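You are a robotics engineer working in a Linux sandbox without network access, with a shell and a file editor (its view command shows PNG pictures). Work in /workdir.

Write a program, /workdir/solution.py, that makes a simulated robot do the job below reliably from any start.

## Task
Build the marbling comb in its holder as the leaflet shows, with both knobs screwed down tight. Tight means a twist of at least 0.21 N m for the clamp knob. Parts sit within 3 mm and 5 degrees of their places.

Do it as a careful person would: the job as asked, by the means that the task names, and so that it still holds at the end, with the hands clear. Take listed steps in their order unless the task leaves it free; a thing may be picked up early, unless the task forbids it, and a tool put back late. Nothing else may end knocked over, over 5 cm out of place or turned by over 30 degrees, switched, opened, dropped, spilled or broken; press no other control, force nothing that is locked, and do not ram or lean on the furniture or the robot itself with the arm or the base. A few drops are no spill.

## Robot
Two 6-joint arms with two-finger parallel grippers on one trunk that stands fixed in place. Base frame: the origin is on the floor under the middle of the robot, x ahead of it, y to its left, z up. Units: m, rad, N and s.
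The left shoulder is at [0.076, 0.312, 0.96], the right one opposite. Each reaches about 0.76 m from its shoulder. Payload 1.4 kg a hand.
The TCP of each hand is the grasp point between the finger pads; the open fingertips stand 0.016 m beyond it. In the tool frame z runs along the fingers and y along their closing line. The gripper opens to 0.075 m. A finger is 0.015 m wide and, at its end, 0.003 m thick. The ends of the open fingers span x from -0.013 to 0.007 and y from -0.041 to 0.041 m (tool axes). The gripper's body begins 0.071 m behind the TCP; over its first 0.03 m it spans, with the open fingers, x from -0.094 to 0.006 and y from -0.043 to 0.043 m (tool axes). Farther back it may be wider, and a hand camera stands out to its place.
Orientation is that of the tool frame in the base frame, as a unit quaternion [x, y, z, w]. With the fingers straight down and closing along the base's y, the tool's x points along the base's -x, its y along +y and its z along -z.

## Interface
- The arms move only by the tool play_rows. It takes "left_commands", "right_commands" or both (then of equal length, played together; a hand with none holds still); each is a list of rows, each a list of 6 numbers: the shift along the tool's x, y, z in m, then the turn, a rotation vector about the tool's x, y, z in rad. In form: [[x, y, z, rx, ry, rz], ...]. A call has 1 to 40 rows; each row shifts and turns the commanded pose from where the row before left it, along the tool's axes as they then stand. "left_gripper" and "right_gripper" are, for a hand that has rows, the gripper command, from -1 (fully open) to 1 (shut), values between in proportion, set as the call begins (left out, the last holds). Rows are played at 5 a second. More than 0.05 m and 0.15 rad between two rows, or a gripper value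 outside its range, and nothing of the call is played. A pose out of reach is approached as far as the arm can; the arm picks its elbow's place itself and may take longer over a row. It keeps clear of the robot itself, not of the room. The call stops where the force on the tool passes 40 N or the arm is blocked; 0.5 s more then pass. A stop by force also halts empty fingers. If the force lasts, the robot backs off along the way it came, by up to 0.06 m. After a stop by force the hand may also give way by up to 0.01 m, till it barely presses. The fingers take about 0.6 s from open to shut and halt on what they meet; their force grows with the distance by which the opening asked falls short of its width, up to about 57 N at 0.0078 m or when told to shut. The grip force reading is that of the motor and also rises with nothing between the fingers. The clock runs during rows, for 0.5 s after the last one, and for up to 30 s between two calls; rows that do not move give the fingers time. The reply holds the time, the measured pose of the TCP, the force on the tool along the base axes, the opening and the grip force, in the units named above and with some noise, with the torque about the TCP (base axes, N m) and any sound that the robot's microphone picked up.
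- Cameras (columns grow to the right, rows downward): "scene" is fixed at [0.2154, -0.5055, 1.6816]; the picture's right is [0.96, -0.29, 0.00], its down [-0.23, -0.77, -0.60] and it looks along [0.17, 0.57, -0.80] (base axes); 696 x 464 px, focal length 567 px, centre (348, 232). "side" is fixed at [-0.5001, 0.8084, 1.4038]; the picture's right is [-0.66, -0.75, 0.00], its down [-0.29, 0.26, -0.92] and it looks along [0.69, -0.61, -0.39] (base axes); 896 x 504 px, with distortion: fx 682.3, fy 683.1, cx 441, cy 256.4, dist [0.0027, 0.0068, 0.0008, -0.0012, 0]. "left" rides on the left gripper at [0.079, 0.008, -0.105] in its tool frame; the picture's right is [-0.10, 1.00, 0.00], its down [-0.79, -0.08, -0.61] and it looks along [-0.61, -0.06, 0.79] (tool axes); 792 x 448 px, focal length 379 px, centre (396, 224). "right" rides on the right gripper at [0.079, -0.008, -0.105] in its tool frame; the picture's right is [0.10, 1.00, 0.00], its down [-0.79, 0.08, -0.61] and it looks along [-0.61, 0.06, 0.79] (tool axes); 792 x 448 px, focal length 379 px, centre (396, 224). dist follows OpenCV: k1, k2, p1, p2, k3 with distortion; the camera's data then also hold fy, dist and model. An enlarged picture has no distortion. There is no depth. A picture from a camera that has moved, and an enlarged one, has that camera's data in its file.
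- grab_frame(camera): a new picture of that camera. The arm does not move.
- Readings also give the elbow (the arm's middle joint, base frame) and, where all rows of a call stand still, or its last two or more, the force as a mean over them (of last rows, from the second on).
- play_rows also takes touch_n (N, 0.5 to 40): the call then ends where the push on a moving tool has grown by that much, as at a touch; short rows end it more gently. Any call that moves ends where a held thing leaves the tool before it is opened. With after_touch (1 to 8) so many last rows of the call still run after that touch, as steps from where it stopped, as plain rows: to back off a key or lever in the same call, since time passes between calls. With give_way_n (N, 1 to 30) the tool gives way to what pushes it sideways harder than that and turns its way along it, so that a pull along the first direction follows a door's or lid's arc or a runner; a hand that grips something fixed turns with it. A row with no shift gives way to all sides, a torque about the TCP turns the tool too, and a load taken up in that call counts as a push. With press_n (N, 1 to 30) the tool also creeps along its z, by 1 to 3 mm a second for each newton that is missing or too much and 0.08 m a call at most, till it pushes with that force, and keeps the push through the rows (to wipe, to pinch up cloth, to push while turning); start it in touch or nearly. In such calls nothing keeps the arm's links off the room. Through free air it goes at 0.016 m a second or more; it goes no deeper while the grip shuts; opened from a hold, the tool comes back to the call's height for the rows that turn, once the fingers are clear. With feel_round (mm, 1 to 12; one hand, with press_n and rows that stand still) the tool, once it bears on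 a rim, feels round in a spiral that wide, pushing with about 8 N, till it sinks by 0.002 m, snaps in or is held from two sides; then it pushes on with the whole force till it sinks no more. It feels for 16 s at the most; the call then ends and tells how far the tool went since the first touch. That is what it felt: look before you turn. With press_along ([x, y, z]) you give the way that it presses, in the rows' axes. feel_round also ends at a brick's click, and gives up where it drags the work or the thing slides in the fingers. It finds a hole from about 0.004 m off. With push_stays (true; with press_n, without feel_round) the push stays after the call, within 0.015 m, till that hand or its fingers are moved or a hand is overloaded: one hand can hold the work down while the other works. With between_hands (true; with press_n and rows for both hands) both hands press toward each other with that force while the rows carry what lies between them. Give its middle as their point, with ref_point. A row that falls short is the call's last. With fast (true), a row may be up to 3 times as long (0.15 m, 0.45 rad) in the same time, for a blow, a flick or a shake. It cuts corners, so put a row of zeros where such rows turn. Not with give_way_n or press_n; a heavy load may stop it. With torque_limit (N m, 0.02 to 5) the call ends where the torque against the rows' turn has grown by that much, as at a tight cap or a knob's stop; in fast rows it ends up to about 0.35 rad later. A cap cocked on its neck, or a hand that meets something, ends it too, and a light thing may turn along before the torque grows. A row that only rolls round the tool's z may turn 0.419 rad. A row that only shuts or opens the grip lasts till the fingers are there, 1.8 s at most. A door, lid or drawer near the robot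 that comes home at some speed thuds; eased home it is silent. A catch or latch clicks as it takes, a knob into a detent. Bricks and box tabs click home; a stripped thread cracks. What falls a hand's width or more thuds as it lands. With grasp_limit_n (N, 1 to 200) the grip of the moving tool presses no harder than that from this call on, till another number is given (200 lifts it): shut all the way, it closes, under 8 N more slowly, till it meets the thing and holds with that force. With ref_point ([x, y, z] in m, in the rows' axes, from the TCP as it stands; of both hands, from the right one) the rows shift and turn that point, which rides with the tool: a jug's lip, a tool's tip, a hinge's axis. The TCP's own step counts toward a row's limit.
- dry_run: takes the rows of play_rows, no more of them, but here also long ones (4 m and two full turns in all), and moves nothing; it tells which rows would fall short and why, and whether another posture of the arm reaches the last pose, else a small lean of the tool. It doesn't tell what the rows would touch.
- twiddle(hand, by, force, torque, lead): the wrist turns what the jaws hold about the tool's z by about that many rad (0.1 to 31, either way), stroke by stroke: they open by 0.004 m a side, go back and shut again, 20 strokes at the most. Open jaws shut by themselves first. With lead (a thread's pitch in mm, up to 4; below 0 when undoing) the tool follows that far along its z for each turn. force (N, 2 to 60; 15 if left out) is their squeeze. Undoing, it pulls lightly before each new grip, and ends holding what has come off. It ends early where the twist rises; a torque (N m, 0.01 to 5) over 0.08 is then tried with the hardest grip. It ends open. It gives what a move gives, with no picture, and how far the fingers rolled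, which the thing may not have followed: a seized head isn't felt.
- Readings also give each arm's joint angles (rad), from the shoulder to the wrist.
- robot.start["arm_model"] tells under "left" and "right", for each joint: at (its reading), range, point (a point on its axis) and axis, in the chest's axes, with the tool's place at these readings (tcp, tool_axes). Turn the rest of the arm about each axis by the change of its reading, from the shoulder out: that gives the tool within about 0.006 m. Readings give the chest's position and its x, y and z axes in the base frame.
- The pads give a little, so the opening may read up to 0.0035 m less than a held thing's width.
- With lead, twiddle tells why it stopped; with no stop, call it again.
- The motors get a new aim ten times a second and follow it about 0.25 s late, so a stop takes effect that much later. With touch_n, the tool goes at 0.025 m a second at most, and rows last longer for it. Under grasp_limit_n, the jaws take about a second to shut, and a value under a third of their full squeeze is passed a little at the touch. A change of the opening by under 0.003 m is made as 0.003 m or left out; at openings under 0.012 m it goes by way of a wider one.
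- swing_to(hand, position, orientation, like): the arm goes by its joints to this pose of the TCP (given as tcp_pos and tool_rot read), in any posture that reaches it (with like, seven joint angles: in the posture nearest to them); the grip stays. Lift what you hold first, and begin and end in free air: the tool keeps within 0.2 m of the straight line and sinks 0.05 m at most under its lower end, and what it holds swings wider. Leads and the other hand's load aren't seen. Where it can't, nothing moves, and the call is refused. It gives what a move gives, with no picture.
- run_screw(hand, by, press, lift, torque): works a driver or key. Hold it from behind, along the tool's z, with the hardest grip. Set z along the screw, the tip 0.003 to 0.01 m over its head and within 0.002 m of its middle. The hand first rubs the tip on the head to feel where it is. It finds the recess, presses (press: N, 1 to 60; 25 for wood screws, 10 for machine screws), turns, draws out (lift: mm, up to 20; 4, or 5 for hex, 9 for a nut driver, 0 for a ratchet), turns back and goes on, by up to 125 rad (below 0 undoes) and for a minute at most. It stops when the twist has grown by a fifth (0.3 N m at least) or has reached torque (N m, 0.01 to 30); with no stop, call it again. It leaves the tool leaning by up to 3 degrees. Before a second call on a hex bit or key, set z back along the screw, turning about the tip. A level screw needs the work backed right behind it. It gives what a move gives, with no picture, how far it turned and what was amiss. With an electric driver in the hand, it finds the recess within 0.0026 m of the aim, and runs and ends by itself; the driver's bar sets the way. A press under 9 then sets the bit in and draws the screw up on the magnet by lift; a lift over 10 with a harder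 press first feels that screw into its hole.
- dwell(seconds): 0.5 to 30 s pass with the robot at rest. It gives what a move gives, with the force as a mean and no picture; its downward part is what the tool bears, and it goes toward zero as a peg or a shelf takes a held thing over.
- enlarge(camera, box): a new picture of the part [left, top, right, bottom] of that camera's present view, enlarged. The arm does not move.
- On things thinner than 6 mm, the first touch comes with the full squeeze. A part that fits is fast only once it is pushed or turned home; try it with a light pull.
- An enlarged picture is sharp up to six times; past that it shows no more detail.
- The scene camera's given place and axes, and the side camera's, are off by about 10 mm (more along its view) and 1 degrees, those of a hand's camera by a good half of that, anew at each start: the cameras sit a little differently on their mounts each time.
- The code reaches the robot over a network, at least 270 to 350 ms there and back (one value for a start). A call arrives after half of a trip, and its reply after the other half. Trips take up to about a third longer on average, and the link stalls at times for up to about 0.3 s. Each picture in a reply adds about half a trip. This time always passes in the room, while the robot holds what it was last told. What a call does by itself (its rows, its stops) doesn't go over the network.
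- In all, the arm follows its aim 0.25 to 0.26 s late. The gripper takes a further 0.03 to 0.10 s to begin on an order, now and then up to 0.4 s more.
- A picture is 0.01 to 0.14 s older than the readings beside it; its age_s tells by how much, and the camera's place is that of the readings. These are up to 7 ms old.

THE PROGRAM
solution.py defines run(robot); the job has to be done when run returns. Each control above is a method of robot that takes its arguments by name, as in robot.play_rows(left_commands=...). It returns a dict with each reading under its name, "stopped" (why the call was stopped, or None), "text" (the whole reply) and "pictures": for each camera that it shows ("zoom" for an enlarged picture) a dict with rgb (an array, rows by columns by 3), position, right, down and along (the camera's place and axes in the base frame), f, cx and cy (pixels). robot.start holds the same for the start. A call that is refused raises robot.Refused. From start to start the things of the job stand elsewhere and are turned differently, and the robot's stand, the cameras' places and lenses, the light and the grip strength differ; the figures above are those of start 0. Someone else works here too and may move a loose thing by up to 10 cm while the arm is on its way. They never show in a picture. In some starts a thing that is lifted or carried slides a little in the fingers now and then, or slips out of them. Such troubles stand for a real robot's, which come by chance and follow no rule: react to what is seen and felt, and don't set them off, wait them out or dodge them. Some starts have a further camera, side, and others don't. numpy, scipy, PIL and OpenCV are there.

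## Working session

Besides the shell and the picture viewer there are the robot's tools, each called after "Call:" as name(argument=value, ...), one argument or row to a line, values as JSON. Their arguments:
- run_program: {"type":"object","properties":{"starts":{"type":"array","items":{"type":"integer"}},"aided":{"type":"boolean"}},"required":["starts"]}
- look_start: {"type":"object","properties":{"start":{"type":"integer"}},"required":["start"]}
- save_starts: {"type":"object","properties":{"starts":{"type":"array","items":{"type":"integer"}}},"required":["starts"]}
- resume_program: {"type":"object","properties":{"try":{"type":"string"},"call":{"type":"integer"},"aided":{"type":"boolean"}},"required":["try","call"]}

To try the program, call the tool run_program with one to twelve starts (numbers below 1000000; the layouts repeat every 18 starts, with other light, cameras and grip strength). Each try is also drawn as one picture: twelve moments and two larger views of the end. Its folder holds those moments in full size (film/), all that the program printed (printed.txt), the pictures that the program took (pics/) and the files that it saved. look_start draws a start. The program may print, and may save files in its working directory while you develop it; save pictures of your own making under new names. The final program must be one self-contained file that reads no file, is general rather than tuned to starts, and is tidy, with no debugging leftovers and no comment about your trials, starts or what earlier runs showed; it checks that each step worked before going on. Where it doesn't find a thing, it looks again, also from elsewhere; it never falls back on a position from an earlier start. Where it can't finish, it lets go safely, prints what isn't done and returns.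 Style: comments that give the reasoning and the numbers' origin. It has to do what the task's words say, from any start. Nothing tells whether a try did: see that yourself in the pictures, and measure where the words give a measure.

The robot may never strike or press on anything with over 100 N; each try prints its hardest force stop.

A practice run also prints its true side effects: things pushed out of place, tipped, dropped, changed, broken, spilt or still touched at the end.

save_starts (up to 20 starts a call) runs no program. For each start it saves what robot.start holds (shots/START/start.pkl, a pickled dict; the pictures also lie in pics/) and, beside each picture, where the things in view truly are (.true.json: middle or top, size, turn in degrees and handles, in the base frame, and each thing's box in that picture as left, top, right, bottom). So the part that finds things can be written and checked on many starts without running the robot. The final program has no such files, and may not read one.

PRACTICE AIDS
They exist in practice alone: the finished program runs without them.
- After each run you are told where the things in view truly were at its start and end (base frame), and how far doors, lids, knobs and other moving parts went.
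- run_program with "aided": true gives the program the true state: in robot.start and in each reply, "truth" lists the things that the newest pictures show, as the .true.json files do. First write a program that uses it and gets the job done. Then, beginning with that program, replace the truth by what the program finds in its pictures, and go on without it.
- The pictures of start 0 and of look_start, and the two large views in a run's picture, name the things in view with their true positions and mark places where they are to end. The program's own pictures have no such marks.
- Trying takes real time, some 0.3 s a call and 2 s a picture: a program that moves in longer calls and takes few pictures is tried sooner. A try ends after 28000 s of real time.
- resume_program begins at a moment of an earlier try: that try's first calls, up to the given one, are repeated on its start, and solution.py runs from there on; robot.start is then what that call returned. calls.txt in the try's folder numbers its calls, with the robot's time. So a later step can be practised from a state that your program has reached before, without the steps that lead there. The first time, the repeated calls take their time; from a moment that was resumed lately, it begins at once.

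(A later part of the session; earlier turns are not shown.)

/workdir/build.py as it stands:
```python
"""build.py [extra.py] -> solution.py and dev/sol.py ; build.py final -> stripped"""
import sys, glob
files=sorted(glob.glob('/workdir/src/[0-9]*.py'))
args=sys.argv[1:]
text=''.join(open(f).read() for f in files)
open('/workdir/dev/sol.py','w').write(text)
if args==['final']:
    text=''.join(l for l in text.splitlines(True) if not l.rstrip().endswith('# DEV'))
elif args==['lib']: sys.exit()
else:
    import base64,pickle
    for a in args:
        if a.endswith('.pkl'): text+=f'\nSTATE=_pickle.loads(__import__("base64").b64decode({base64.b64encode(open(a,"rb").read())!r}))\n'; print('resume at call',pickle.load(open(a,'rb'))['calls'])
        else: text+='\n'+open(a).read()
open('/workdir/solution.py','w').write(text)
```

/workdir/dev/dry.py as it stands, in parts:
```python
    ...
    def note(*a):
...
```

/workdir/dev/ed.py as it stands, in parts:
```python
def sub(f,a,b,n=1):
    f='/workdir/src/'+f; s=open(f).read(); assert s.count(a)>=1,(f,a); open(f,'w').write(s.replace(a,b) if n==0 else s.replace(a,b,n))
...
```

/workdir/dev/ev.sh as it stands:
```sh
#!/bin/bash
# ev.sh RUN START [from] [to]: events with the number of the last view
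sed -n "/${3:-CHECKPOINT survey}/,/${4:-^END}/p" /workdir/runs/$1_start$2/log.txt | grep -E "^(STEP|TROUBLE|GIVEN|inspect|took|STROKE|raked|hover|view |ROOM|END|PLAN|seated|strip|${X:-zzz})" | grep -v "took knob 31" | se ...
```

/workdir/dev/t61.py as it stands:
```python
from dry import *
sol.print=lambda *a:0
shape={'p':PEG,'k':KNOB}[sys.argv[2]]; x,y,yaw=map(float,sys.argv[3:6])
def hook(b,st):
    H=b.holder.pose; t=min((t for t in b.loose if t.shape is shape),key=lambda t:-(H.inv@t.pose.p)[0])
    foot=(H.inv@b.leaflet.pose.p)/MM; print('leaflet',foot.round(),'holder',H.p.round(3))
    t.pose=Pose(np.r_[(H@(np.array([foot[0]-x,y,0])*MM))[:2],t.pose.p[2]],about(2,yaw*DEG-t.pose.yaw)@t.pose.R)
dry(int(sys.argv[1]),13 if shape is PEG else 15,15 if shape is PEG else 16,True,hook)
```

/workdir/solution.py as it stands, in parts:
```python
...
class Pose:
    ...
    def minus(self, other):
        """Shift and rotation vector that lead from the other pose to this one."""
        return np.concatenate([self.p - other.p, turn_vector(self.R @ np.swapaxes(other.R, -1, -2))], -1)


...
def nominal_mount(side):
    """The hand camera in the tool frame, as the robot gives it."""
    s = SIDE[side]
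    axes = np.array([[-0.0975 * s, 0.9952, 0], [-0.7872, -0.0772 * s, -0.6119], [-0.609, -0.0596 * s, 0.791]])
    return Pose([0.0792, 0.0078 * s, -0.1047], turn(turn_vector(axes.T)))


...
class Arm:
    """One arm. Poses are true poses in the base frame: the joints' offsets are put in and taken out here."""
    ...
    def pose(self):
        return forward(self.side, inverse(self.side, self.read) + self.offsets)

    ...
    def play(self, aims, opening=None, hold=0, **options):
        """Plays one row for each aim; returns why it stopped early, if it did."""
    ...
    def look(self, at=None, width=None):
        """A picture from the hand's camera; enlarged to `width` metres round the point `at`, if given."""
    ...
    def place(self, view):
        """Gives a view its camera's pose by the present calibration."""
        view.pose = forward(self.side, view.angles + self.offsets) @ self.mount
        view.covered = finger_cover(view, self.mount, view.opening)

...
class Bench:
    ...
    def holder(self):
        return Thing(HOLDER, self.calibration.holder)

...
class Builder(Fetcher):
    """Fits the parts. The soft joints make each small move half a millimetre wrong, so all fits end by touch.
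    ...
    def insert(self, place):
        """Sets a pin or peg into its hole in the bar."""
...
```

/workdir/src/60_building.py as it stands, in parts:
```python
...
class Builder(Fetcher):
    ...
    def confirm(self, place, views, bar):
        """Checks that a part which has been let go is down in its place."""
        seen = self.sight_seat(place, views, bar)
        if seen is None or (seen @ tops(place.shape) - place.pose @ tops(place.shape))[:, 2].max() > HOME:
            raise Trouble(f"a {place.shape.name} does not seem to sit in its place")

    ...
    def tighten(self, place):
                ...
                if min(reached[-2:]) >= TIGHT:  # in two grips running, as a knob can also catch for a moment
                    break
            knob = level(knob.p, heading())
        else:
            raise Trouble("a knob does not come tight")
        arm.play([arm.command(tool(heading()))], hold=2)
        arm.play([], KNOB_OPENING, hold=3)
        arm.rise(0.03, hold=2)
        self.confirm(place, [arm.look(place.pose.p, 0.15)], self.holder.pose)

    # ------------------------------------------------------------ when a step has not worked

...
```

View /workdir/runs/028_start154/film.png

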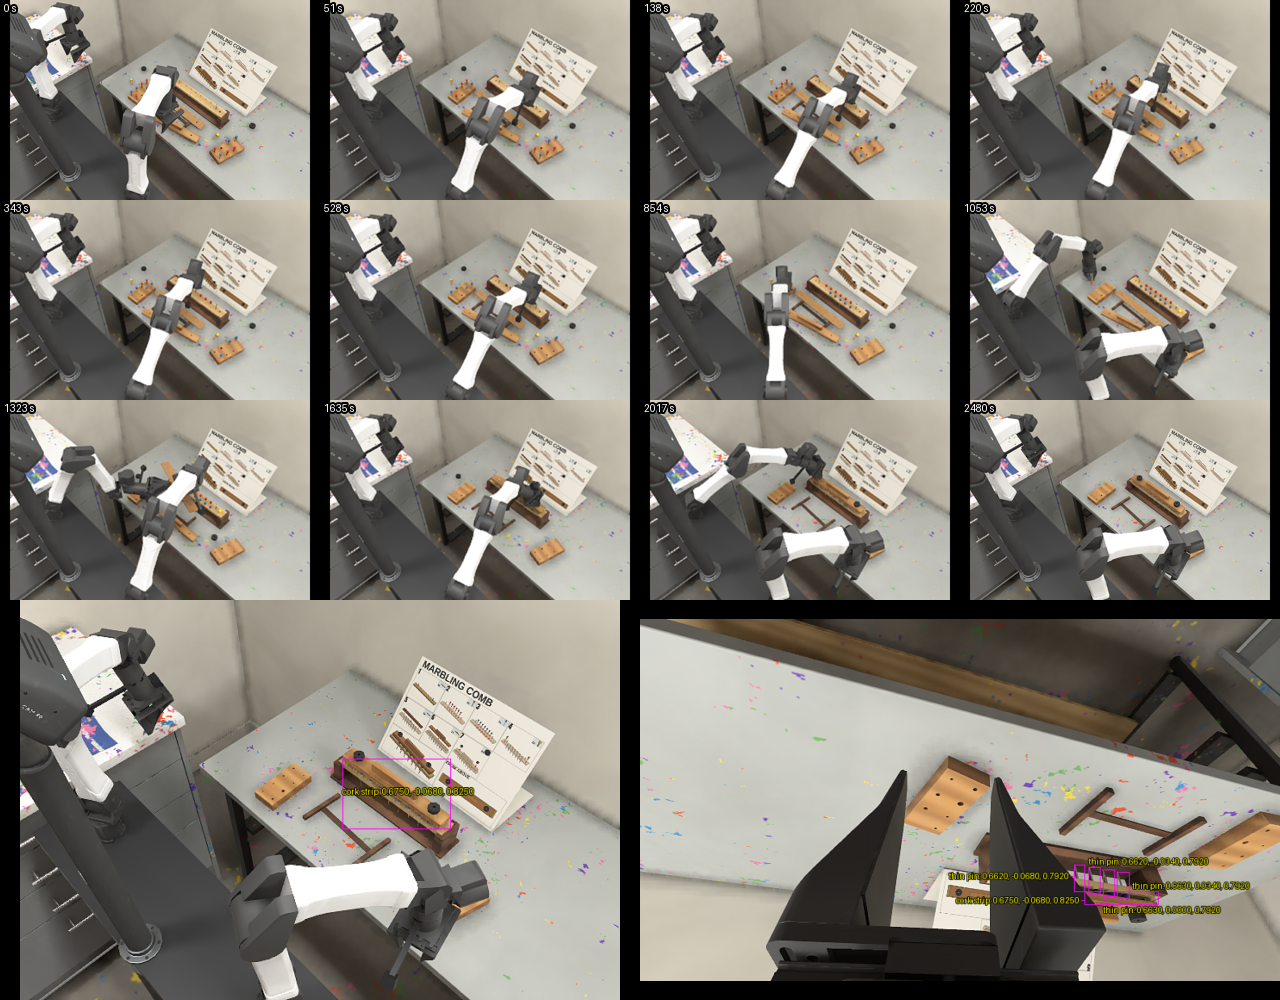

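View /workdir/v/k.png

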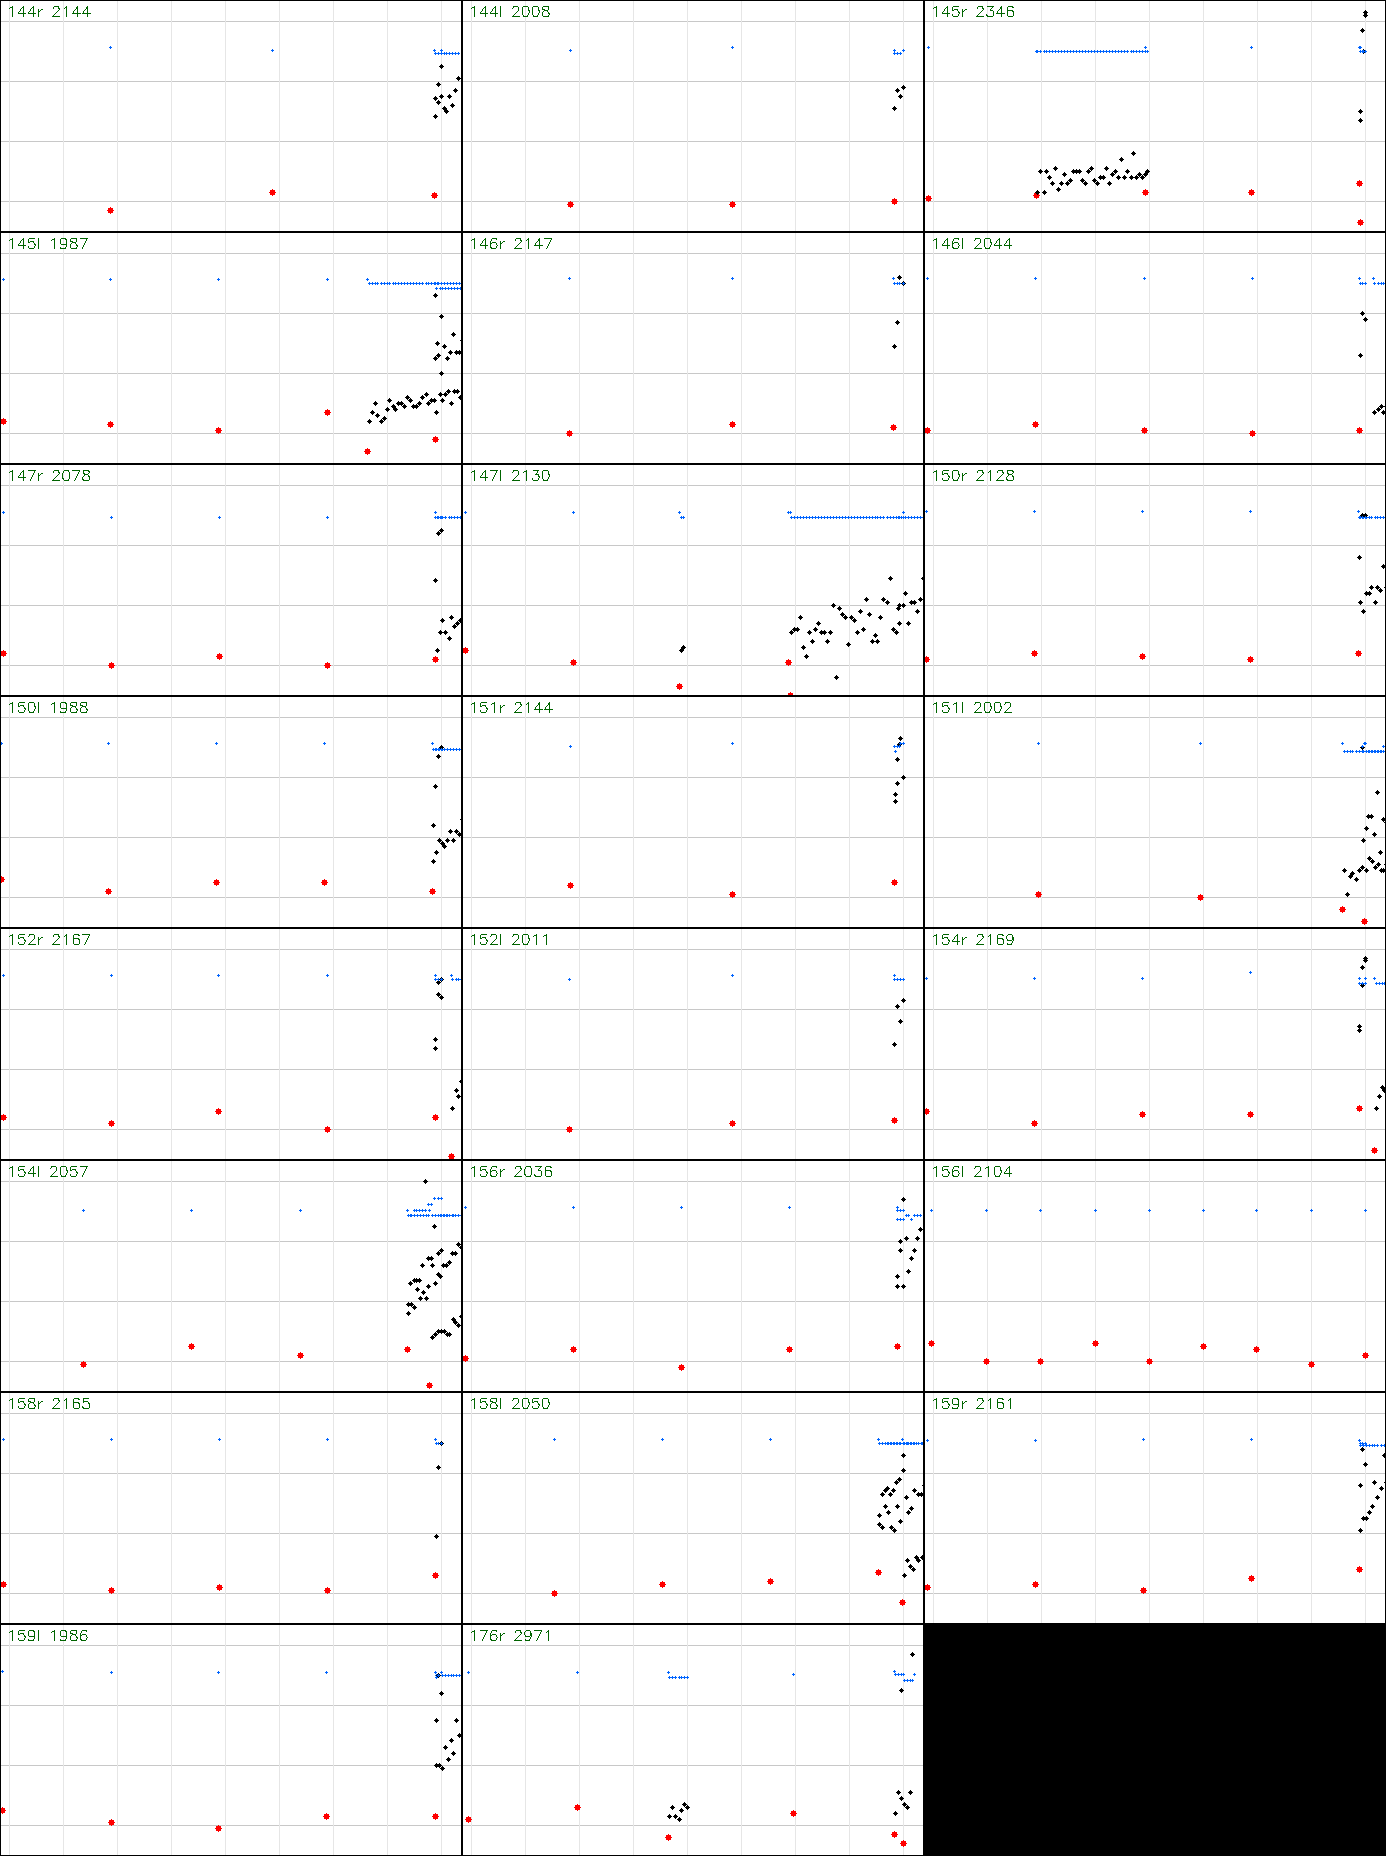

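```bash
cd /workdir; X="deep|on |off|seen|in \[|drawn|down|in hand|bar " W=130 dev/ev.sh 028 151 | grep -B14 "TROUBLE a th\|TROUBLE a gu" | cut -c1-130 | head -60; grep -B6 "TROUBLE the right hand stopped" runs/028_start145/log.txt runs/028_start151/log.txt runs/028_start152/log.txt -h | cut -c1-420
```

```text
76: bar 0.71 163 [1. 0.7 1.7] [-0.1 -0.1 0.4] 0.71 164 [-0. 0. 0.]
77: in hand 0.91 184 [0.1 0.2 0. ] tip [ 0.1 0. -0.1]
77: bar 0.73 169 [ 0.3 -1. 1.3] [-0.1 -0.1 0.3] 0.73 169 [-0. 0. 0.]
77: off [0.8 1.5 4.4]
78: in hand 0.9 184 [ 0.1 0. -0. ] tip [ 0. 0.1 -0. ]
78: bar 0.76 181 [ 0.3 -0.4 1.3] [-0.1 -0. 0.3] 0.74 176 [-0. 0. 0.]
78: off [-0.1 -0.9 2.1]
79: in hand 0.85 175 [0.1 0.4 0. ] tip [ 0.1 0. -0.1]
79: bar 0.74 177 [ 0.3 -0.3 1.6] [-0.1 -0.1 0.3] 0.75 179 [-0. -0. 0.]
79: off [ 0. -0.3 1.5]
79: in [ 0.3 0.5 -6.3]
80: in hand 0.86 144 [-0.3 -1.6 -0. ] tip [ 2.9 -0.2 -0. ]
80: bar 0.73 186 [0.2 0.6 1. ] [-0.1 0. 0.4] 0.74 189 [-0. 0. 0.]
80: seen [ 3. -1.6 -5.8]
80: TROUBLE a thick pin does not enter its hole insert:2251
--
111: down [ -0.6 -0.1 -38.1]
112: bar 0.79 299 [-0.2 2.1 1.4] [ 0.2 -0.2 0.3] 0.79 300 [ 0.1 0. -0. ]
112: seated thin pin 0.82 132 0.62 [ 1.2 0.9 -0.7 0.5 -0.8 0. ]
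112: STEP 7 thin pin 634.6 106
113: inspect thin pin 0.9 221 0.68 [ 3. -1.8 4.1 -0.2 0.6 0. ] at [-143.6 -266.3 61.4] 0.0
113: PLAN thin pin left 0.99 [-5.3623 -0. 4.4995] [ -0. -130. -0.] None
114: hover 0.93 216 [-2.7 -1.7 1.1] [-0.1 2.7 0.2]
115: hover 0.94 220 [-0.4 -0. 0.1] [0.4 0.3 1.5]
115: took thin pin 12.0 10.5
116: in hand 0.94 174 [ 0. 3.8 -0. ] tip [-3.8 -0.2 -2.1]
116: bar 0.82 296 [-0.5 -1.4 2.3] [-0.2 -0.1 0.2] 0.84 276 [-0. 0. 0.]
117: in hand 0.72 132 [-0.1 -0.1 0. ] tip [0.6 0. 0. ]
117: in hand 0.72 131 [-0.1 -0.1 -0. ] tip [0.7 0. 0. ]
117: in hand 0.59 124 [ -1.4 -37.7 -0. ] tip [32.1 -1.3 9.9]
117: TROUBLE a thin pin is not in the hand as it should be insert:2227/sight_part:2141
--
188: in hand 0.85 121 [-0. 0.2 0. ] tip [ 0.8 -0. 0.3]
188: bar 0.85 105 [-0.8 -0.1 3.2] [-0.4 -0.1 -0.2] 0.82 97 [ 0.1 -0. 0. ]
188: seen [ 2.5 -0.3 -9.3]
188: down [ 0.4 -1. -19.9]
189: bar 0.86 81 [-2.2 -1.2 4.1] [-0.4 0. -0.3] 0.89 73 [-0.2 -0. 0. ]
189: seated guide peg 0.99 154 0.36 [ 2.5 -0.3 0.2 0.2 0.7 -0. ]
189: STEP 14 guide peg 1117.0 183
190: inspect guide peg 0.9 265 0.31 [ 1.4 -2.9 2. 1. 0.4 -0.6] at [-19.4 306.9 8.8] 0.0
190: PLAN guide peg left 0.86 [-8.4339 -0. 5.373 ] [ -0. -123. -0.] None
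191: hover 0.93 242 [ 0.3 1.5 -0.3] [ 1.5 0.3 -2.1]
191: took guide peg 16.0 15.1
192: in hand 0.76 152 [ 0.5 2.8 -0. ] tip [ 1.2 0.1 -0.6]
192: in hand 0.75 153 [0.5 3.5 0. ] tip [ 1.1 0.1 -0.6]
192: in hand 0.76 154 [0.5 3.5 0. ] tip [ 1.1 0.1 -0.6]
192: TROUBLE a guide peg is not in the hand as it should be insert:2224/sight_part:2141
right_ft_force: [-0.1, 1.4, 0.7]
right_torque: [0.03, 0.0, 0.01]
right_opening: 0.0678
right_grip_force: 0.0
right_joint angles: [1.442, 0.834, 0.0, 1.372, 0.726, 2.859, -0.044]
right_elbow: [0.0879, -0.0
TROUBLE the right hand stopped on its way: fell short persist:2546/lay:2322/fetch_strip:2315/hand_over:1846/go:1256
--
right_ft_force: [-0.6, 0.0, 0.2]
right_torque: [0.03, -0.01, 0.01]
right_opening: 0.068
right_grip_force: 0.1
right_joint angles: [1.45, 0.763, 0.0, 1.248, 0.92, 2.939, 0.063]
right_elbow: [0.0839, -0.099,
TROUBLE the right hand stopped on its way: fell short persist:2546/lay:2322/fetch_strip:2315/hand_over:1846/go:1256
--
right_ft_force: [-0.2, 0.7, 0.1]
right_torque: [-0.01, 0.02, -0.03]
right_opening: 0.0246
right_grip_force: 0.0
right_joint angles: [0.881, 0.447, 0.0, 2.225, 0.328, 2.274, 1.044]
right_elbow: [0.1451, -0
TROUBLE the right hand stopped on its way: fell short persist:2546/insert:2213/fetch_for:2095/fetch:2041/inspect:1704/view_of:1666/go:1256
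```

```bash
cd /workdir; for s in 158 144 146 152 151 145; do echo "== $s"; awk '/^ROOM/{printf "\n%s: ", $2} /^stroke/{if($NF=="True") printf " [stroke %s %s°]", $2,$3} /^knob/{printf " |"} /^twist/{printf " %d:%s", $2, $NF}' runs/028_start$s/log.txt | sed -E 's/( \|)+/ |/g' | awk '{n=length($0); print substr($0,1,8) " ... " substr($0, n>420?n-420:9)}'; done; grep -B22 "TROUBLE the right hand stopped" runs/028_start145/log.txt | cut -c1-330 | head -12; grep -B22 "TROUBLE the right hand stopped" runs/028_start152/log.txt | cut -c1-330 | head -12
```

```text
== 158
 ... 
right:   ... | 35:0.1 37:0.11 40:0.11 42:0.17 45:0.17 47:0.17 49:0.19 52:0.23 54:0.24 57:0.2 59:0.23 62:0.21 64:0.23 67:0.27 69:0.27 71:0.3 74:0.31 76:0.36 79:0.33 81:0.38 | 0:0.14 1:0.37 4:0.45
left:  | ... 28:0.05 31:0.09 33:0.08 36:0.09 38:0.1 40:0.06 43:0.03 46:0.11 48:0.07 50:0.12 53:0.11 55:0.12 58:0.07 60:0.13 63:0.14 65:0.18 68:0.14 70:0.15 72:0.15 75:0.17 78:0.19 80:0.24 83:0.21 85:0.22 88:0.22 90:0.24 | 0:0.2 3:0.19 5:0.26 8:0.24 10:0.19 12:0.18 15:0.26 17:0.21 20:0.38 22:0.29 24:0.24 27:0.25 30:0.31 32:0.3 35:0.3 37:0.33 40:0.33 42:0.35 45:0.37 | 0:0.23 2:0.3 5:0.31 7:0.32 10:0.3 12:0.31 15:0.34 17:0.35 20:0.43
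== 144
 ... 
right:   ... | [stroke 16 134.9°] 136:0.23 | 1:0.26 3:0.31 6:0.33 8:0.29 10:0.28 12:0.33 14:0.3 17:0.35 19:0.39 | 0:0.32 3:0.37 5:0.43
left:  | ...  50:0.02 53:0.05 55:0.1 57:0.07 60:0.08 62:0.09 65:0.09 67:0.13 70:0.05 73:0.1 75:0.12 77:0.09 80:0.15 82:0.1 84:0.12 87:0.19 90:0.19 92:0.23 95:0.21 97:0.18 100:0.16 102:0.26 105:0.28 107:0.26 109:0.4 112:0.31 114:0.33 117:0.4 119:0.48 | 0:0.29 2:0.35 4:0.33 7:0.36
== 146
 ... 
right:   ... | 67:0.15 69:0.19 72:0.22 74:0.2 77:0.28 79:0.3 82:0.25 84:0.28 87:0.29 89:0.29 91:0.24 94:0.29 96:0.29 99:0.27 101:0.4 104:0.41 | 0:0.26 2:0.34 4:0.49 7:0.47
left:  | ...  13:0.04 16:0.05 18:0.06 20:0.04 22:0.06 25:0.06 27:0.07 30:0.05 32:0.07 35:0.09 37:0.11 39:0.16 42:0.13 45:0.17 47:0.17 50:0.16 52:0.23 54:0.14 57:0.2 59:0.21 62:0.24 64:0.23 67:0.25 69:0.39 72:0.28 74:0.33 77:0.32 79:0.42 81:0.38 | 0:0.23 2:0.37 4:0.35
== 152
 ... 
right:   ... | 14:0.03 17:0.09 19:0.07 22:0.12 24:0.09 26:0.1 29:0.15 32:0.09 34:0.12 36:0.1 39:0.11 41:0.15 43:0.13 46:0.14 48:0.17 51:0.21 53:0.19 56:0.19 58:0.19 61:0.19 63:0.17 66:0.25 68:0.16 71:0.26 73:0.21 75:0.24 78:0.29 80:0.25 83:0.29 85:0.28 88:0.57 | 0:0.23 2:0.41 4:0.4 | 0:0.26 2:0.45 4:0.46
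left:  | ...  42:0.06 44:0.09 47:0.09 49:0.05 51:0.1 54:0.06 56:0.08 59:0.12 61:0.13 64:0.11 66:0.14 68:0.14 71:0.17 74:0.11 76:0.13 78:0.16 81:0.14 84:0.19 86:0.18 88:0.19 91:0.2 93:0.21 96:0.23 98:0.26 101:0.26 103:0.31 106:0.24 108:0.29 110:0.36 113:0.35 | 0:0.26 2:0.39 5:0.34 7:0.41
== 151
 ... 
right:   ... | 31:0.06 33:0.06 36:0.08 38:0.1 41:0.1 43:0.1 45:0.11 48:0.07 51:0.11 53:0.09 55:0.13 58:0.15 60:0.18 63:0.14 65:0.14 68:0.16 70:0.19 73:0.19 75:0.2 78:0.21 80:0.25 83:0.43 85:0.19 88:0.29 90:0.22 93:0.28 95:0.25 98:0.32 100:0.23 102:0.3 105:0.26 107:0.51 110:0.27 112:0.25 115:0.33 117:0.23 120:0.27 122:0.19 125:0.18 128:0.18 131:0.19 133:0.16 136:0.2 | 0:0.28 2:0.42 4:0.47 | 0:0.3 2:0.34 5:0.49 7:0.36
left:  | ... .19 72:0.22 75:0.14 78:0.15 80:0.17 82:0.22 85:0.18 87:0.38 90:0.18 92:0.21 95:0.23 98:0.17 100:0.24 102:0.28 105:0.21 107:0.24 110:0.14 113:0.16 115:0.19 118:0.15 120:0.22 123:0.13 125:0.25 127:0.13 130:0.2 133:0.26 135:0.2 | 1:0.16 3:0.2 5:0.24 7:0.24 10:0.18 13:0.32 15:0.12 17:0.23 20:0.22 22:0.28 25:0.29 27:0.18 30:0.17 32:0.23 35:0.28 37:0.25 40:0.33 42:0.31 45:0.31 47:0.21 50:0.22 52:0.61 54:0.69 | 0:0.47 2:0.81
== 145
 ... 
right:   ... | 92:0.08 | 1:0.01 3:0.08 6:0.01 8:0.08 11:0.06 14:0.04 16:0.09 18:0.02 21:0.04 23:0.07 26:0.04 28:0.05 31:0.08 33:0.08 36:0.08 38:0.05 41:0.04 43:0.08 46:0.09 48:0.05 51:0.04 54:0.06 56:0.06 58:0.09 61:0.04 63:0.07 66:0.08 68:0.06 71:0.12 74:0.06 76:0.08 79:0.06 81:0.14 83:0.06 86:0.07 88:0.06 91:0.07 1:0.25 3:0.48 5:0.61 | 0:0.28 2:0.55 4:0.6
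left:  | ...  28:0.12 31:0.11 33:0.12 36:0.08 39:0.14 41:0.09 43:0.11 46:0.12 48:0.09 51:0.13 53:0.09 56:0.15 59:0.13 61:0.11 63:0.13 66:0.16 69:0.15 71:0.16 73:0.14 76:0.15 78:0.12 81:0.16 83:0.19 86:0.14 89:0.16 91:0.14 | 0:0.21 3:0.22 5:0.16 7:0.25 10:0.21 12:0.23 15:0.29 17:0.23 20:0.23 23:0.27 25:0.28 27:0.26 29:0.25 32:0.28 34:0.31 37:0.29 39:0.33 42:0.28 44:0.28 47:0.32 49:0.31 52:0.38 55:0.33 57:0.37 | 0:0.42 2:0.26 5:0.35
right_opening: 0.0678
right_grip_force: 0.1
right_joint angles: [1.442, 0.834, 0.0, 1.372, 0.726, 2.859, -0.044]
right_elbow: [0.0879, -0.
play right 1122.3 12 [0.2809 0.0967 0.9185] [16.9 66.2 24.2] [ -4.5 -16.1  10.1] [-0.1  1.4  0.7] [0.03 0.   0.01] 0.0678 0.0 
STOP clock: 1122.3
left_tcp_pos: [0.3404, 0.244, 0.9504]
left_tool_rot: [0.672, 0.74, 0.003, -0.013]
left_ft_force: [-0.5, -0.6, -0.6]
left_torque: [0.05, 0.02, 0.01]
left_opening: 0.0176
left_grip_force: 48.9
right_opening: 0.0246
right_grip_force: 0.0
right_joint angles: [0.881, 0.447, 0.0, 2.225, 0.328, 2.274, 1.044]
right_elbow: [0.1451, -0.19
play right 882.8 21 [ 0.32   -0.1147  0.7819] [-13.4  34.7   4.7] [-39.6  49.  131.4] [-0.2  0.7  0.1] [-0.01  0.02 -0.03] 0.0246 0.0 
STOP clock: 882.8
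left_tcp_pos: [0.276, 0.4275, 0.9807]
left_tool_rot: [0.099, 0.988, -0.034, 0.111]
left_ft_force: [-0.3, -0.7, -0.1]
left_torque: [-0.01, 0.0, -0.01]
left_opening: 0.0278
left_grip_force: 0.0
```

```bash
cd /workdir; awk '/STEP 17/,/STEP 18/' runs/028_start145/log.txt | grep -E "^(stroke|knob|twist|on |ROOM|seated)" | awk '/^twist/{t++; if(t>4 && t<36) next} {print}' | cut -c1-110; for s in 145 151; do grep -B14 "TROUBLE the right hand stopped" runs/028_start$s/log.txt >/dev/null; n=$(grep -n "TROUBLE the right hand stopped" runs/028_start$s/log.txt | cut -d: -f1); sed -n "$((n-32)),$((n-14))p" runs/028_start$s/log.txt | grep -E "^(play|meeting|face|GO|route)" | cut -c1-200; done
```

```text
on 0 [[0.1, -0.3, -6.5]] [ 1.2 -0.1  3.4]
ROOM right 55 -24 69
knob 0.9 215 [-0.2  1.1  6.3] 20.0
stroke 0 88.2 0.4 29.4 [-2.9  -1.66  0.28] [ 0.1  -0.03  0.01] False
stroke 1 89.9 0.5 29.4 [-2.48 -1.26  0.43] [ 0.07 -0.05  0.05] False
stroke 2 90.4 0.1 29.1 [-3.58 -1.83  1.62] [ 0.13 -0.09  0.05] False
stroke 3 89.6 0.5 29.1 [-3.09 -1.54  0.77] [-0.01 -0.06  0.01] False
stroke 4 90.2 0.3 29.1 [-3.36 -1.53  1.94] [-0.04 -0.07  0.05] False
knob 0.97 150 [0.6 1.4 4. ] -22.4
stroke 5 90.9 0.3 29.4 [-3.04 -1.64  0.57] [ 0.03 -0.08  0.05] False
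stroke 6 90.3 0.1 29.4 [-3.48 -0.4   3.49] [ 0.17 -0.08  0.05] False
stroke 7 89.8 0.2 29.4 [-1.63 -0.96  0.59] [-0.02 -0.01  0.09] False
stroke 8 90.3 -0.0 29.1 [-2.51 -1.34  2.36] [0.03 0.01 0.01] False
stroke 9 89.9 0.1 29.1 [-3.47 -1.64  1.8 ] [ 0.03 -0.08 -0.01] False
stroke 10 89.9 0.2 29.4 [-2.71 -1.37  1.33] [ 0.02 -0.08  0.  ] False
knob 0.96 149 [0.4 1.3 2.6] -22.1
stroke 11 91.1 0.4 29.4 [-4.22 -1.71  0.96] [ 0.14 -0.04  0.02] False
stroke 12 89.9 0.5 29.4 [-4.22 -1.46  1.5 ] [ 0.09 -0.06  0.01] False
stroke 13 90.0 0.5 29.1 [-4.49 -1.25  2.22] [ 0.1  -0.05  0.01] False
stroke 14 90.4 0.1 29.4 [-3.26 -0.11  2.64] [ 0.07 -0.01  0.03] False
stroke 15 89.9 0.2 29.4 [-3.58 -1.65  2.18] [ 0.1  -0.04  0.01] False
stroke 16 90.0 0.2 29.1 [-3.86 -1.96  2.24] [ 0.09 -0.04 -0.01] False
knob 0.96 149 [1.  1.1 1.1] -22.3
stroke 17 90.8 0.5 29.4 [-3.02 -0.91  1.21] [-0.02 -0.09  0.04] False
stroke 18 90.0 0.6 29.4 [-3.58 -0.88  0.82] [-0.06 -0.08  0.03] False
stroke 19 90.3 0.3 29.1 [-3.8  -1.54  2.03] [ 0.09 -0.07  0.  ] False
stroke 20 90.0 0.3 29.1 [-2.39 -0.56  1.36] [-0.03 -0.03  0.02] False
stroke 21 89.8 0.5 29.4 [-4.22 -1.57  1.63] [ 0.08 -0.05  0.01] False
stroke 22 90.0 0.5 29.1 [-3.91 -0.84  2.18] [ 0.06 -0.08  0.02] False
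knob 0.98 126 [ 0.4  1.5 -0.7] -22.0
stroke 23 91.0 0.6 29.4 [-1.2 -0.2  0.9] [ 0.02 -0.07  0.03] stopped in row 15 (right hand): the torque grew b
twist 92.6 1.0 29.1 [-3.06 -1.91  0.13] [-0.05 -0.07  0.1 ] 0.08
knob 0.99 128 [ 0.5  1.2 -0.9] 21.2
twist 1.5 0.8 29.1 [2.8  0.43 0.91] [-0.12 -0.01  0.03] 0.01
twist 3.9 0.8 29.1 [1.9  0.16 0.63] [-0.08 -0.08  0.1 ] 0.08
twist 6.7 0.5 29.1 [2.62 0.54 0.3 ] [-0.09  0.11  0.03] 0.01
twist 86.4 0.9 29.1 [-2.5  -2.5  -0.04] [ 0.2  -0.03  0.09] 0.07
twist 88.8 0.9 29.1 [-2.94 -2.26  0.07] [ 0.17 -0.04  0.08] 0.06
twist 91.4 0.9 29.1 [-1.63 -1.66  0.14] [0.23 0.01 0.09] 0.07
stroke 25 88.3 0.1 29.4 [0.93 0.34 2.2 ] [-0.02  0.01  0.03] False
stroke 26 89.8 0.3 29.4 [ 1.07 -0.9   0.98] [0.   0.05 0.06] False
stroke 27 0.5 89.8 29.4 [-3.3 -1.1 -0.4] [-0.05 -0.06 -0.07] stopped in row 3 (right hand): the torque grew by
twist 1.1 1.9 29.1 [ 0.01 -0.79 -0.55] [ 0.21 -0.01  0.27] 0.25
twist 3.0 2.5 29.1 [ 0.83 -1.25 -0.28] [0.16 0.04 0.5 ] 0.48
twist 5.2 2.8 29.1 [ 3.12 -0.63 -0.08] [0.02 0.1  0.63] 0.61
knob 0.98 124 [-1.1  0.5 -1.2] 19.4
twist 0.6 2.0 29.1 [ 1.59 -0.13  0.68] [-0.06  0.1   0.3 ] 0.28
twist 2.4 2.6 29.1 [ 3.18 -0.1   0.42] [-0.08  0.09  0.57] 0.55
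twist 4.6 2.9 29.1 [ 1.51 -1.11  0.06] [0.02 0.07 0.62] 0.6
seated knob 0.91 193 0 [-0.4 -0.7 -0.5  0.2 -0.4 18.6]
play right 1122.3 12 [0.2809 0.0967 0.9185] [16.9 66.2 24.2] [ -4.5 -16.1  10.1] [-0.1  1.4  0.7] [0.03 0.   0.01] 0.0678 0.0 
play right 1493.7 16 [0.28   0.0959 0.9799] [ 64.4 111.5 -43. ] [-10.9 -11.8   7.8] [-0.6  0.   0.2] [ 0.03 -0.01  0.01] 0.068 0.1 
```

```bash
cd /workdir; ls src; cat > src/00_head.py <<'E'
"""Builds the marbling comb in its holder: thick pins, thin pins, guide pegs, cork strip, clamp bar and two knobs.

The arms are soft and their readings are millimetres off, while the holes leave a millimetre of play. So the program
first calibrates both arms on pictures of the holder, then measures each part in the hand, in one picture with the
place where it goes, and ends each fit by touch. Every step is checked by sight; after a trouble the hands are
emptied, everything is sought anew and the step is done again. The parts' sizes are measured from enlarged pictures.
"""

E
python build.py final; python dev/lint.py | tail -3; cat > dev/t84.py <<'E'
import sys,pickle,glob,numpy as np
sys.path.insert(0,'/workdir'); import solution as S
st=pickle.load(open(sorted(glob.glob('/workdir/shots/*/start.pkl'))[0],'rb'))
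for d in (np.zeros(3),np.array([-2.6,-.3,3.2])*1e-3):
    s=dict(st,pictures={k:dict(v) for k,v in st['pictures'].items()})
    R=S.Rotation.from_quat(s['left_tool_rot']).as_matrix(); p=s['pictures']['left']; p['position']=np.array(p['position'])+R@d
    class Rob:
        start=s
        def grab_frame(self,camera): return s
        def enlarge(self,camera,box): return dict(pictures=dict(zoom=s['pictures'][camera]))
    a=S.Arm(Rob(),'left'); r=a.read; a.look(); print((a.given_mount.p-S.nominal_mount('left').p).round(4),a.picture_shift.round(4),a.read.minus(r).round(4))
b=S.Builder(Rob()); print('ok')
E
python dev/t84.py; python - <<'E'
import tokenize,io
src=open('/workdir/solution.py').read()
for t in tokenize.generate_tokens(io.StringIO(src).readline):
    if t.type==tokenize.COMMENT and t.start[0]<1500 and not t.string.startswith('# ---'): print(t.start[0],t.string[:150])
E
```

```text
05_dev.py
10_geometry.py
20_vision.py
25_parts.py
30_arm.py
40_bench.py
50_handling.py
55_raking.py
60_building.py
90_run.py
2464 print(f"Trouble: {trouble}.")
2502 print("Not fitted: " + ", ".join(left) if left else "The comb is built and both knobs are tight.")
2502 lines; longest 153
[0. 0. 0.] [-0.      0.0002 -0.0004] [ 0.      0.      0.      0.0029  0.0002 -0.0015]
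[-0.0026 -0.0001  0.0036] [0. 0. 0.] [ 0.     -0.      0.      0.0029  0.0002 -0.0015]
ok
163 # A solid gives the edges that a camera at `eye` sees (points and tangents), tells which
164 # points it hides, and how far points are from it.
167 # long edges must not outvote the short ones
357 # doubled angles, so that blurring keeps lines and cancels speckle
421 # in a much enlarged picture, the models' own errors exceed a pixel
540 # a view from 0.3 m counts as one
557 # large things can do with a coarser grid
572 # no two things share their colour's patch
581 # Sizes are in mm, from fitting each part's outline to calibrated pictures.
583 # Tints are log(red/green), log(green/blue) and log(green), each relative to the neutral surfaces;
584 # the second triple is how far shading and reflections move them.
609 # The pin bar's frame: origin in the middle of its top, x away from the robot, y along the bar.
611 # the table's edges in this frame
612 # and how far back on it anything can be reached
628 # the height of a pin's or peg's head; their origin is in the middle of the head, the tip below it
649 # A knob's origin is in the middle of its octagonal grip, under which sits a round boss.
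655 # how near a lying part's origin comes to a wall
657 # The origin of the strips and of a pin block is in the middle of their top face. The clamp bar's edges are
658 # rounded, so that it looks a little smaller than the fingers find it.
666 # either of them, seen from afar
673 # The leaflet's frame lies in its face, x across it and z up along it; it leans back from its foot.
678 # no fingertip comes near it
680 # A counter 0.9 m high stands just off the table's near left corner; in the pin bar's frame, with 15 mm to spare.
687 # Link sizes and joint ranges are those of robot.start["arm_model"]. The six angles used here are:
688 # bearing, lean of the upper arm, bend of the elbow, bend of the wrist, side swing and roll.
692 # the elbow is kept off its stretched, singular end
693 # and from folding the hand into the arm's own base
734 # A finger's outline as its own camera sees it, in mm, with y counted outward from the pad.
737 # Slices through a finger: z, far x, near x and thickness.
740 # mm: a ball round the camera, its middle this far behind the lens
766 # the fingers
767 # their carriages
768 # their drive
769 # the wrist
770 # the camera's bracket
782 # A hand as the other hand has to reckon with it: fingers, drive, wrist and camera.
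796 # the thing held, in the tool frame, and the opening that it gave
799 # the pose last commanded, as the motors would read it
800 # The place given with a picture is about a millimetre off the motors' readings, by a steady shift.
801 # A greater one means that the camera is given another place on the hand, and that turns with the tool.
859 # the aim still holds and makes the arm press
862 # the robot has dropped its old aim
919 # beyond the joints' friction
941 # the arm creeps on for a second after a move, and this reading is the newer one
985 # what the joints' play leaves unexplained
1001 # the first, widely spread ones and the latest
1055 # How each part usually rests, with its origin's height over the table. A pin or peg that lies leans on its head and tip.
1058 # How else they come to rest when dropped or pushed: on their heads, and a knob also on a flat or on its boss's rim.
1062 # What a look round searches for: at first, the pins stand in their blocks.
1081 # for each kind of pin, the splashes on the table that look like its head
1082 # things that a close look did not confirm
1083 # a part that may or may not be on the comb, for the hands to keep clear of
1084 # the arms that are not parked at their sides
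1119 # their tips may all but touch the table
1122 # The plate that carries the arms reaches 0.13 m ahead at shoulder height.
1125 # Its foot reaches 0.15 m ahead up to a height of 0.85 m, and the robot keeps the wrist's joints 63 mm from that.
1154 # keeps the tool's tilt
1170 # bend the best way so far
1176 # Under way, the hand stays above whatever may have been put on the table unseen.
1183 # The arm cuts corners by up to a centimetre at speed, but less so near a move's ends.
1198 # unless both were set to work, one hand waits at its side
1203 # else the closing fingers would catch what they have just let go
1204 # the robot may cut a swing short to keep clear of itself
1226 # over whatever may stand unknown
1239 # a thing in the hand takes up the middle of the picture
1263 # a part may be thought hidden because it is not where it is thought
1276 # nooks that few poses show count the more
1291 # something dark lay behind the fingers
1328 # the bar and its two posts
1372 # by now a pin may have fallen
1400 # the cork starts on the rack's far half
1406 # A grip is a part's pose in the tool frame. The camera rides under a hand that reaches out, so few
1407 # grips suit both the place where a part lies and the one where it belongs: the planner tries them all,
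1408 # and has the part set down and taken anew if none does.
1410 # firm, fit: worth for carrying and for fitting, 0 to 1
1411 # stop: the tool's pose for setting down, if need be
1419 # at 45 degrees the camera sees most
1443 # the second is for a cork on the bare table
1446 # N
1447 # the fingers open this much wider than a part
1449 # along a strip that both hands hold
1464 # within 5 degrees, the pads right it
```

```bash
cd /workdir; python build.py lib; cd dev; (F=13 timeout 170 python dry.py 4 13 17 > /tmp/d1.txt 2>&1 &) ; F=13 timeout 170 python dry.py 8 11 16 > /tmp/d2.txt 2>&1; sleep 2; cut -c1-330 /tmp/d1.txt /tmp/d2.txt
```

```text
4 ok 385s 146c 46v cpu35 16:clampr0.36 T45:139 T45:99 GAP (-0.0077, ['fetch_strip', 'hand_over'], '16') LEE (-0.0, ['park', 'go'], '16')
13 ok 559s 222c 59v cpu129 14:guidel0.63> ~r0.146 ~r0.149 16:clampr0.36 T45:96 18:knobr0.78> T60:93 GAP (-0.0077, ['fetch_strip', 'hand_over'], '16') LEE (0.08, ['fetch_strip', 'hand_over'], '16')
8 ok 569s 226c 59v cpu146 13:clampl0.51> ~r0.102 ~r0.113 13:guider0.65> 14:guidel0.65> 16:clampl0.36 T45:96 T45:137 GAP (-0.0073, ['fetch_strip', 'hand_over'], '16') LEE (-0.0, ['park', 'go'], '16')
```

```bash
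cd /workdir/dev; cat > p1.py <<'E'
from ed import *
sub('60_building.py','''        self.confirm(place, [arm.look(place.pose.p, 0.15)], self.holder.pose)
''','''        self.confirm(place, [arm.look(place.pose.p, 0.15)], self.holder.pose)
        print(f"A knob is down and holds a twist of {min(reached[-2:]):.2f} N m.")
''')
E
python p1.py; cd ..; python build.py final; python dev/lint.py; python dev/t84.py | tail -1; grep -c "DEV\|note(" solution.py; cp solution.py solution_029.py; rm -rf src_029 __pycache__; cp -r src src_029; pgrep -af "dry.py|t61.py"
nohup setsid bash -c 'sleep $(( $(date -d "07:15" +%s) - $(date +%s) )); pkill -INT -u $(id -u) -f "robot_link[.]py"' >/dev/null 2>&1 &
echo $! > /workdir/dev/timer.pid
```

```text
unused globals ['_']
unused defs []
unread attrs set()
unused in hides {'margin', 'eye'}
unused in edges {'eye'}
129 """Least squares on residuals given in standard deviations (those beyond 3 count ever less).
1400 if not self.loose:  # the cork starts on the rack's far half
2375 print(f"A knob is down and holds a twist of {min(reached[-2:]):.2f} N m.")
2465 print(f"Trouble: {trouble}.")
2503 print("Not fitted: " + ", ".join(left) if left else "The comb is built and both knobs are tight.")
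2503 lines; longest 153
ok
0
```

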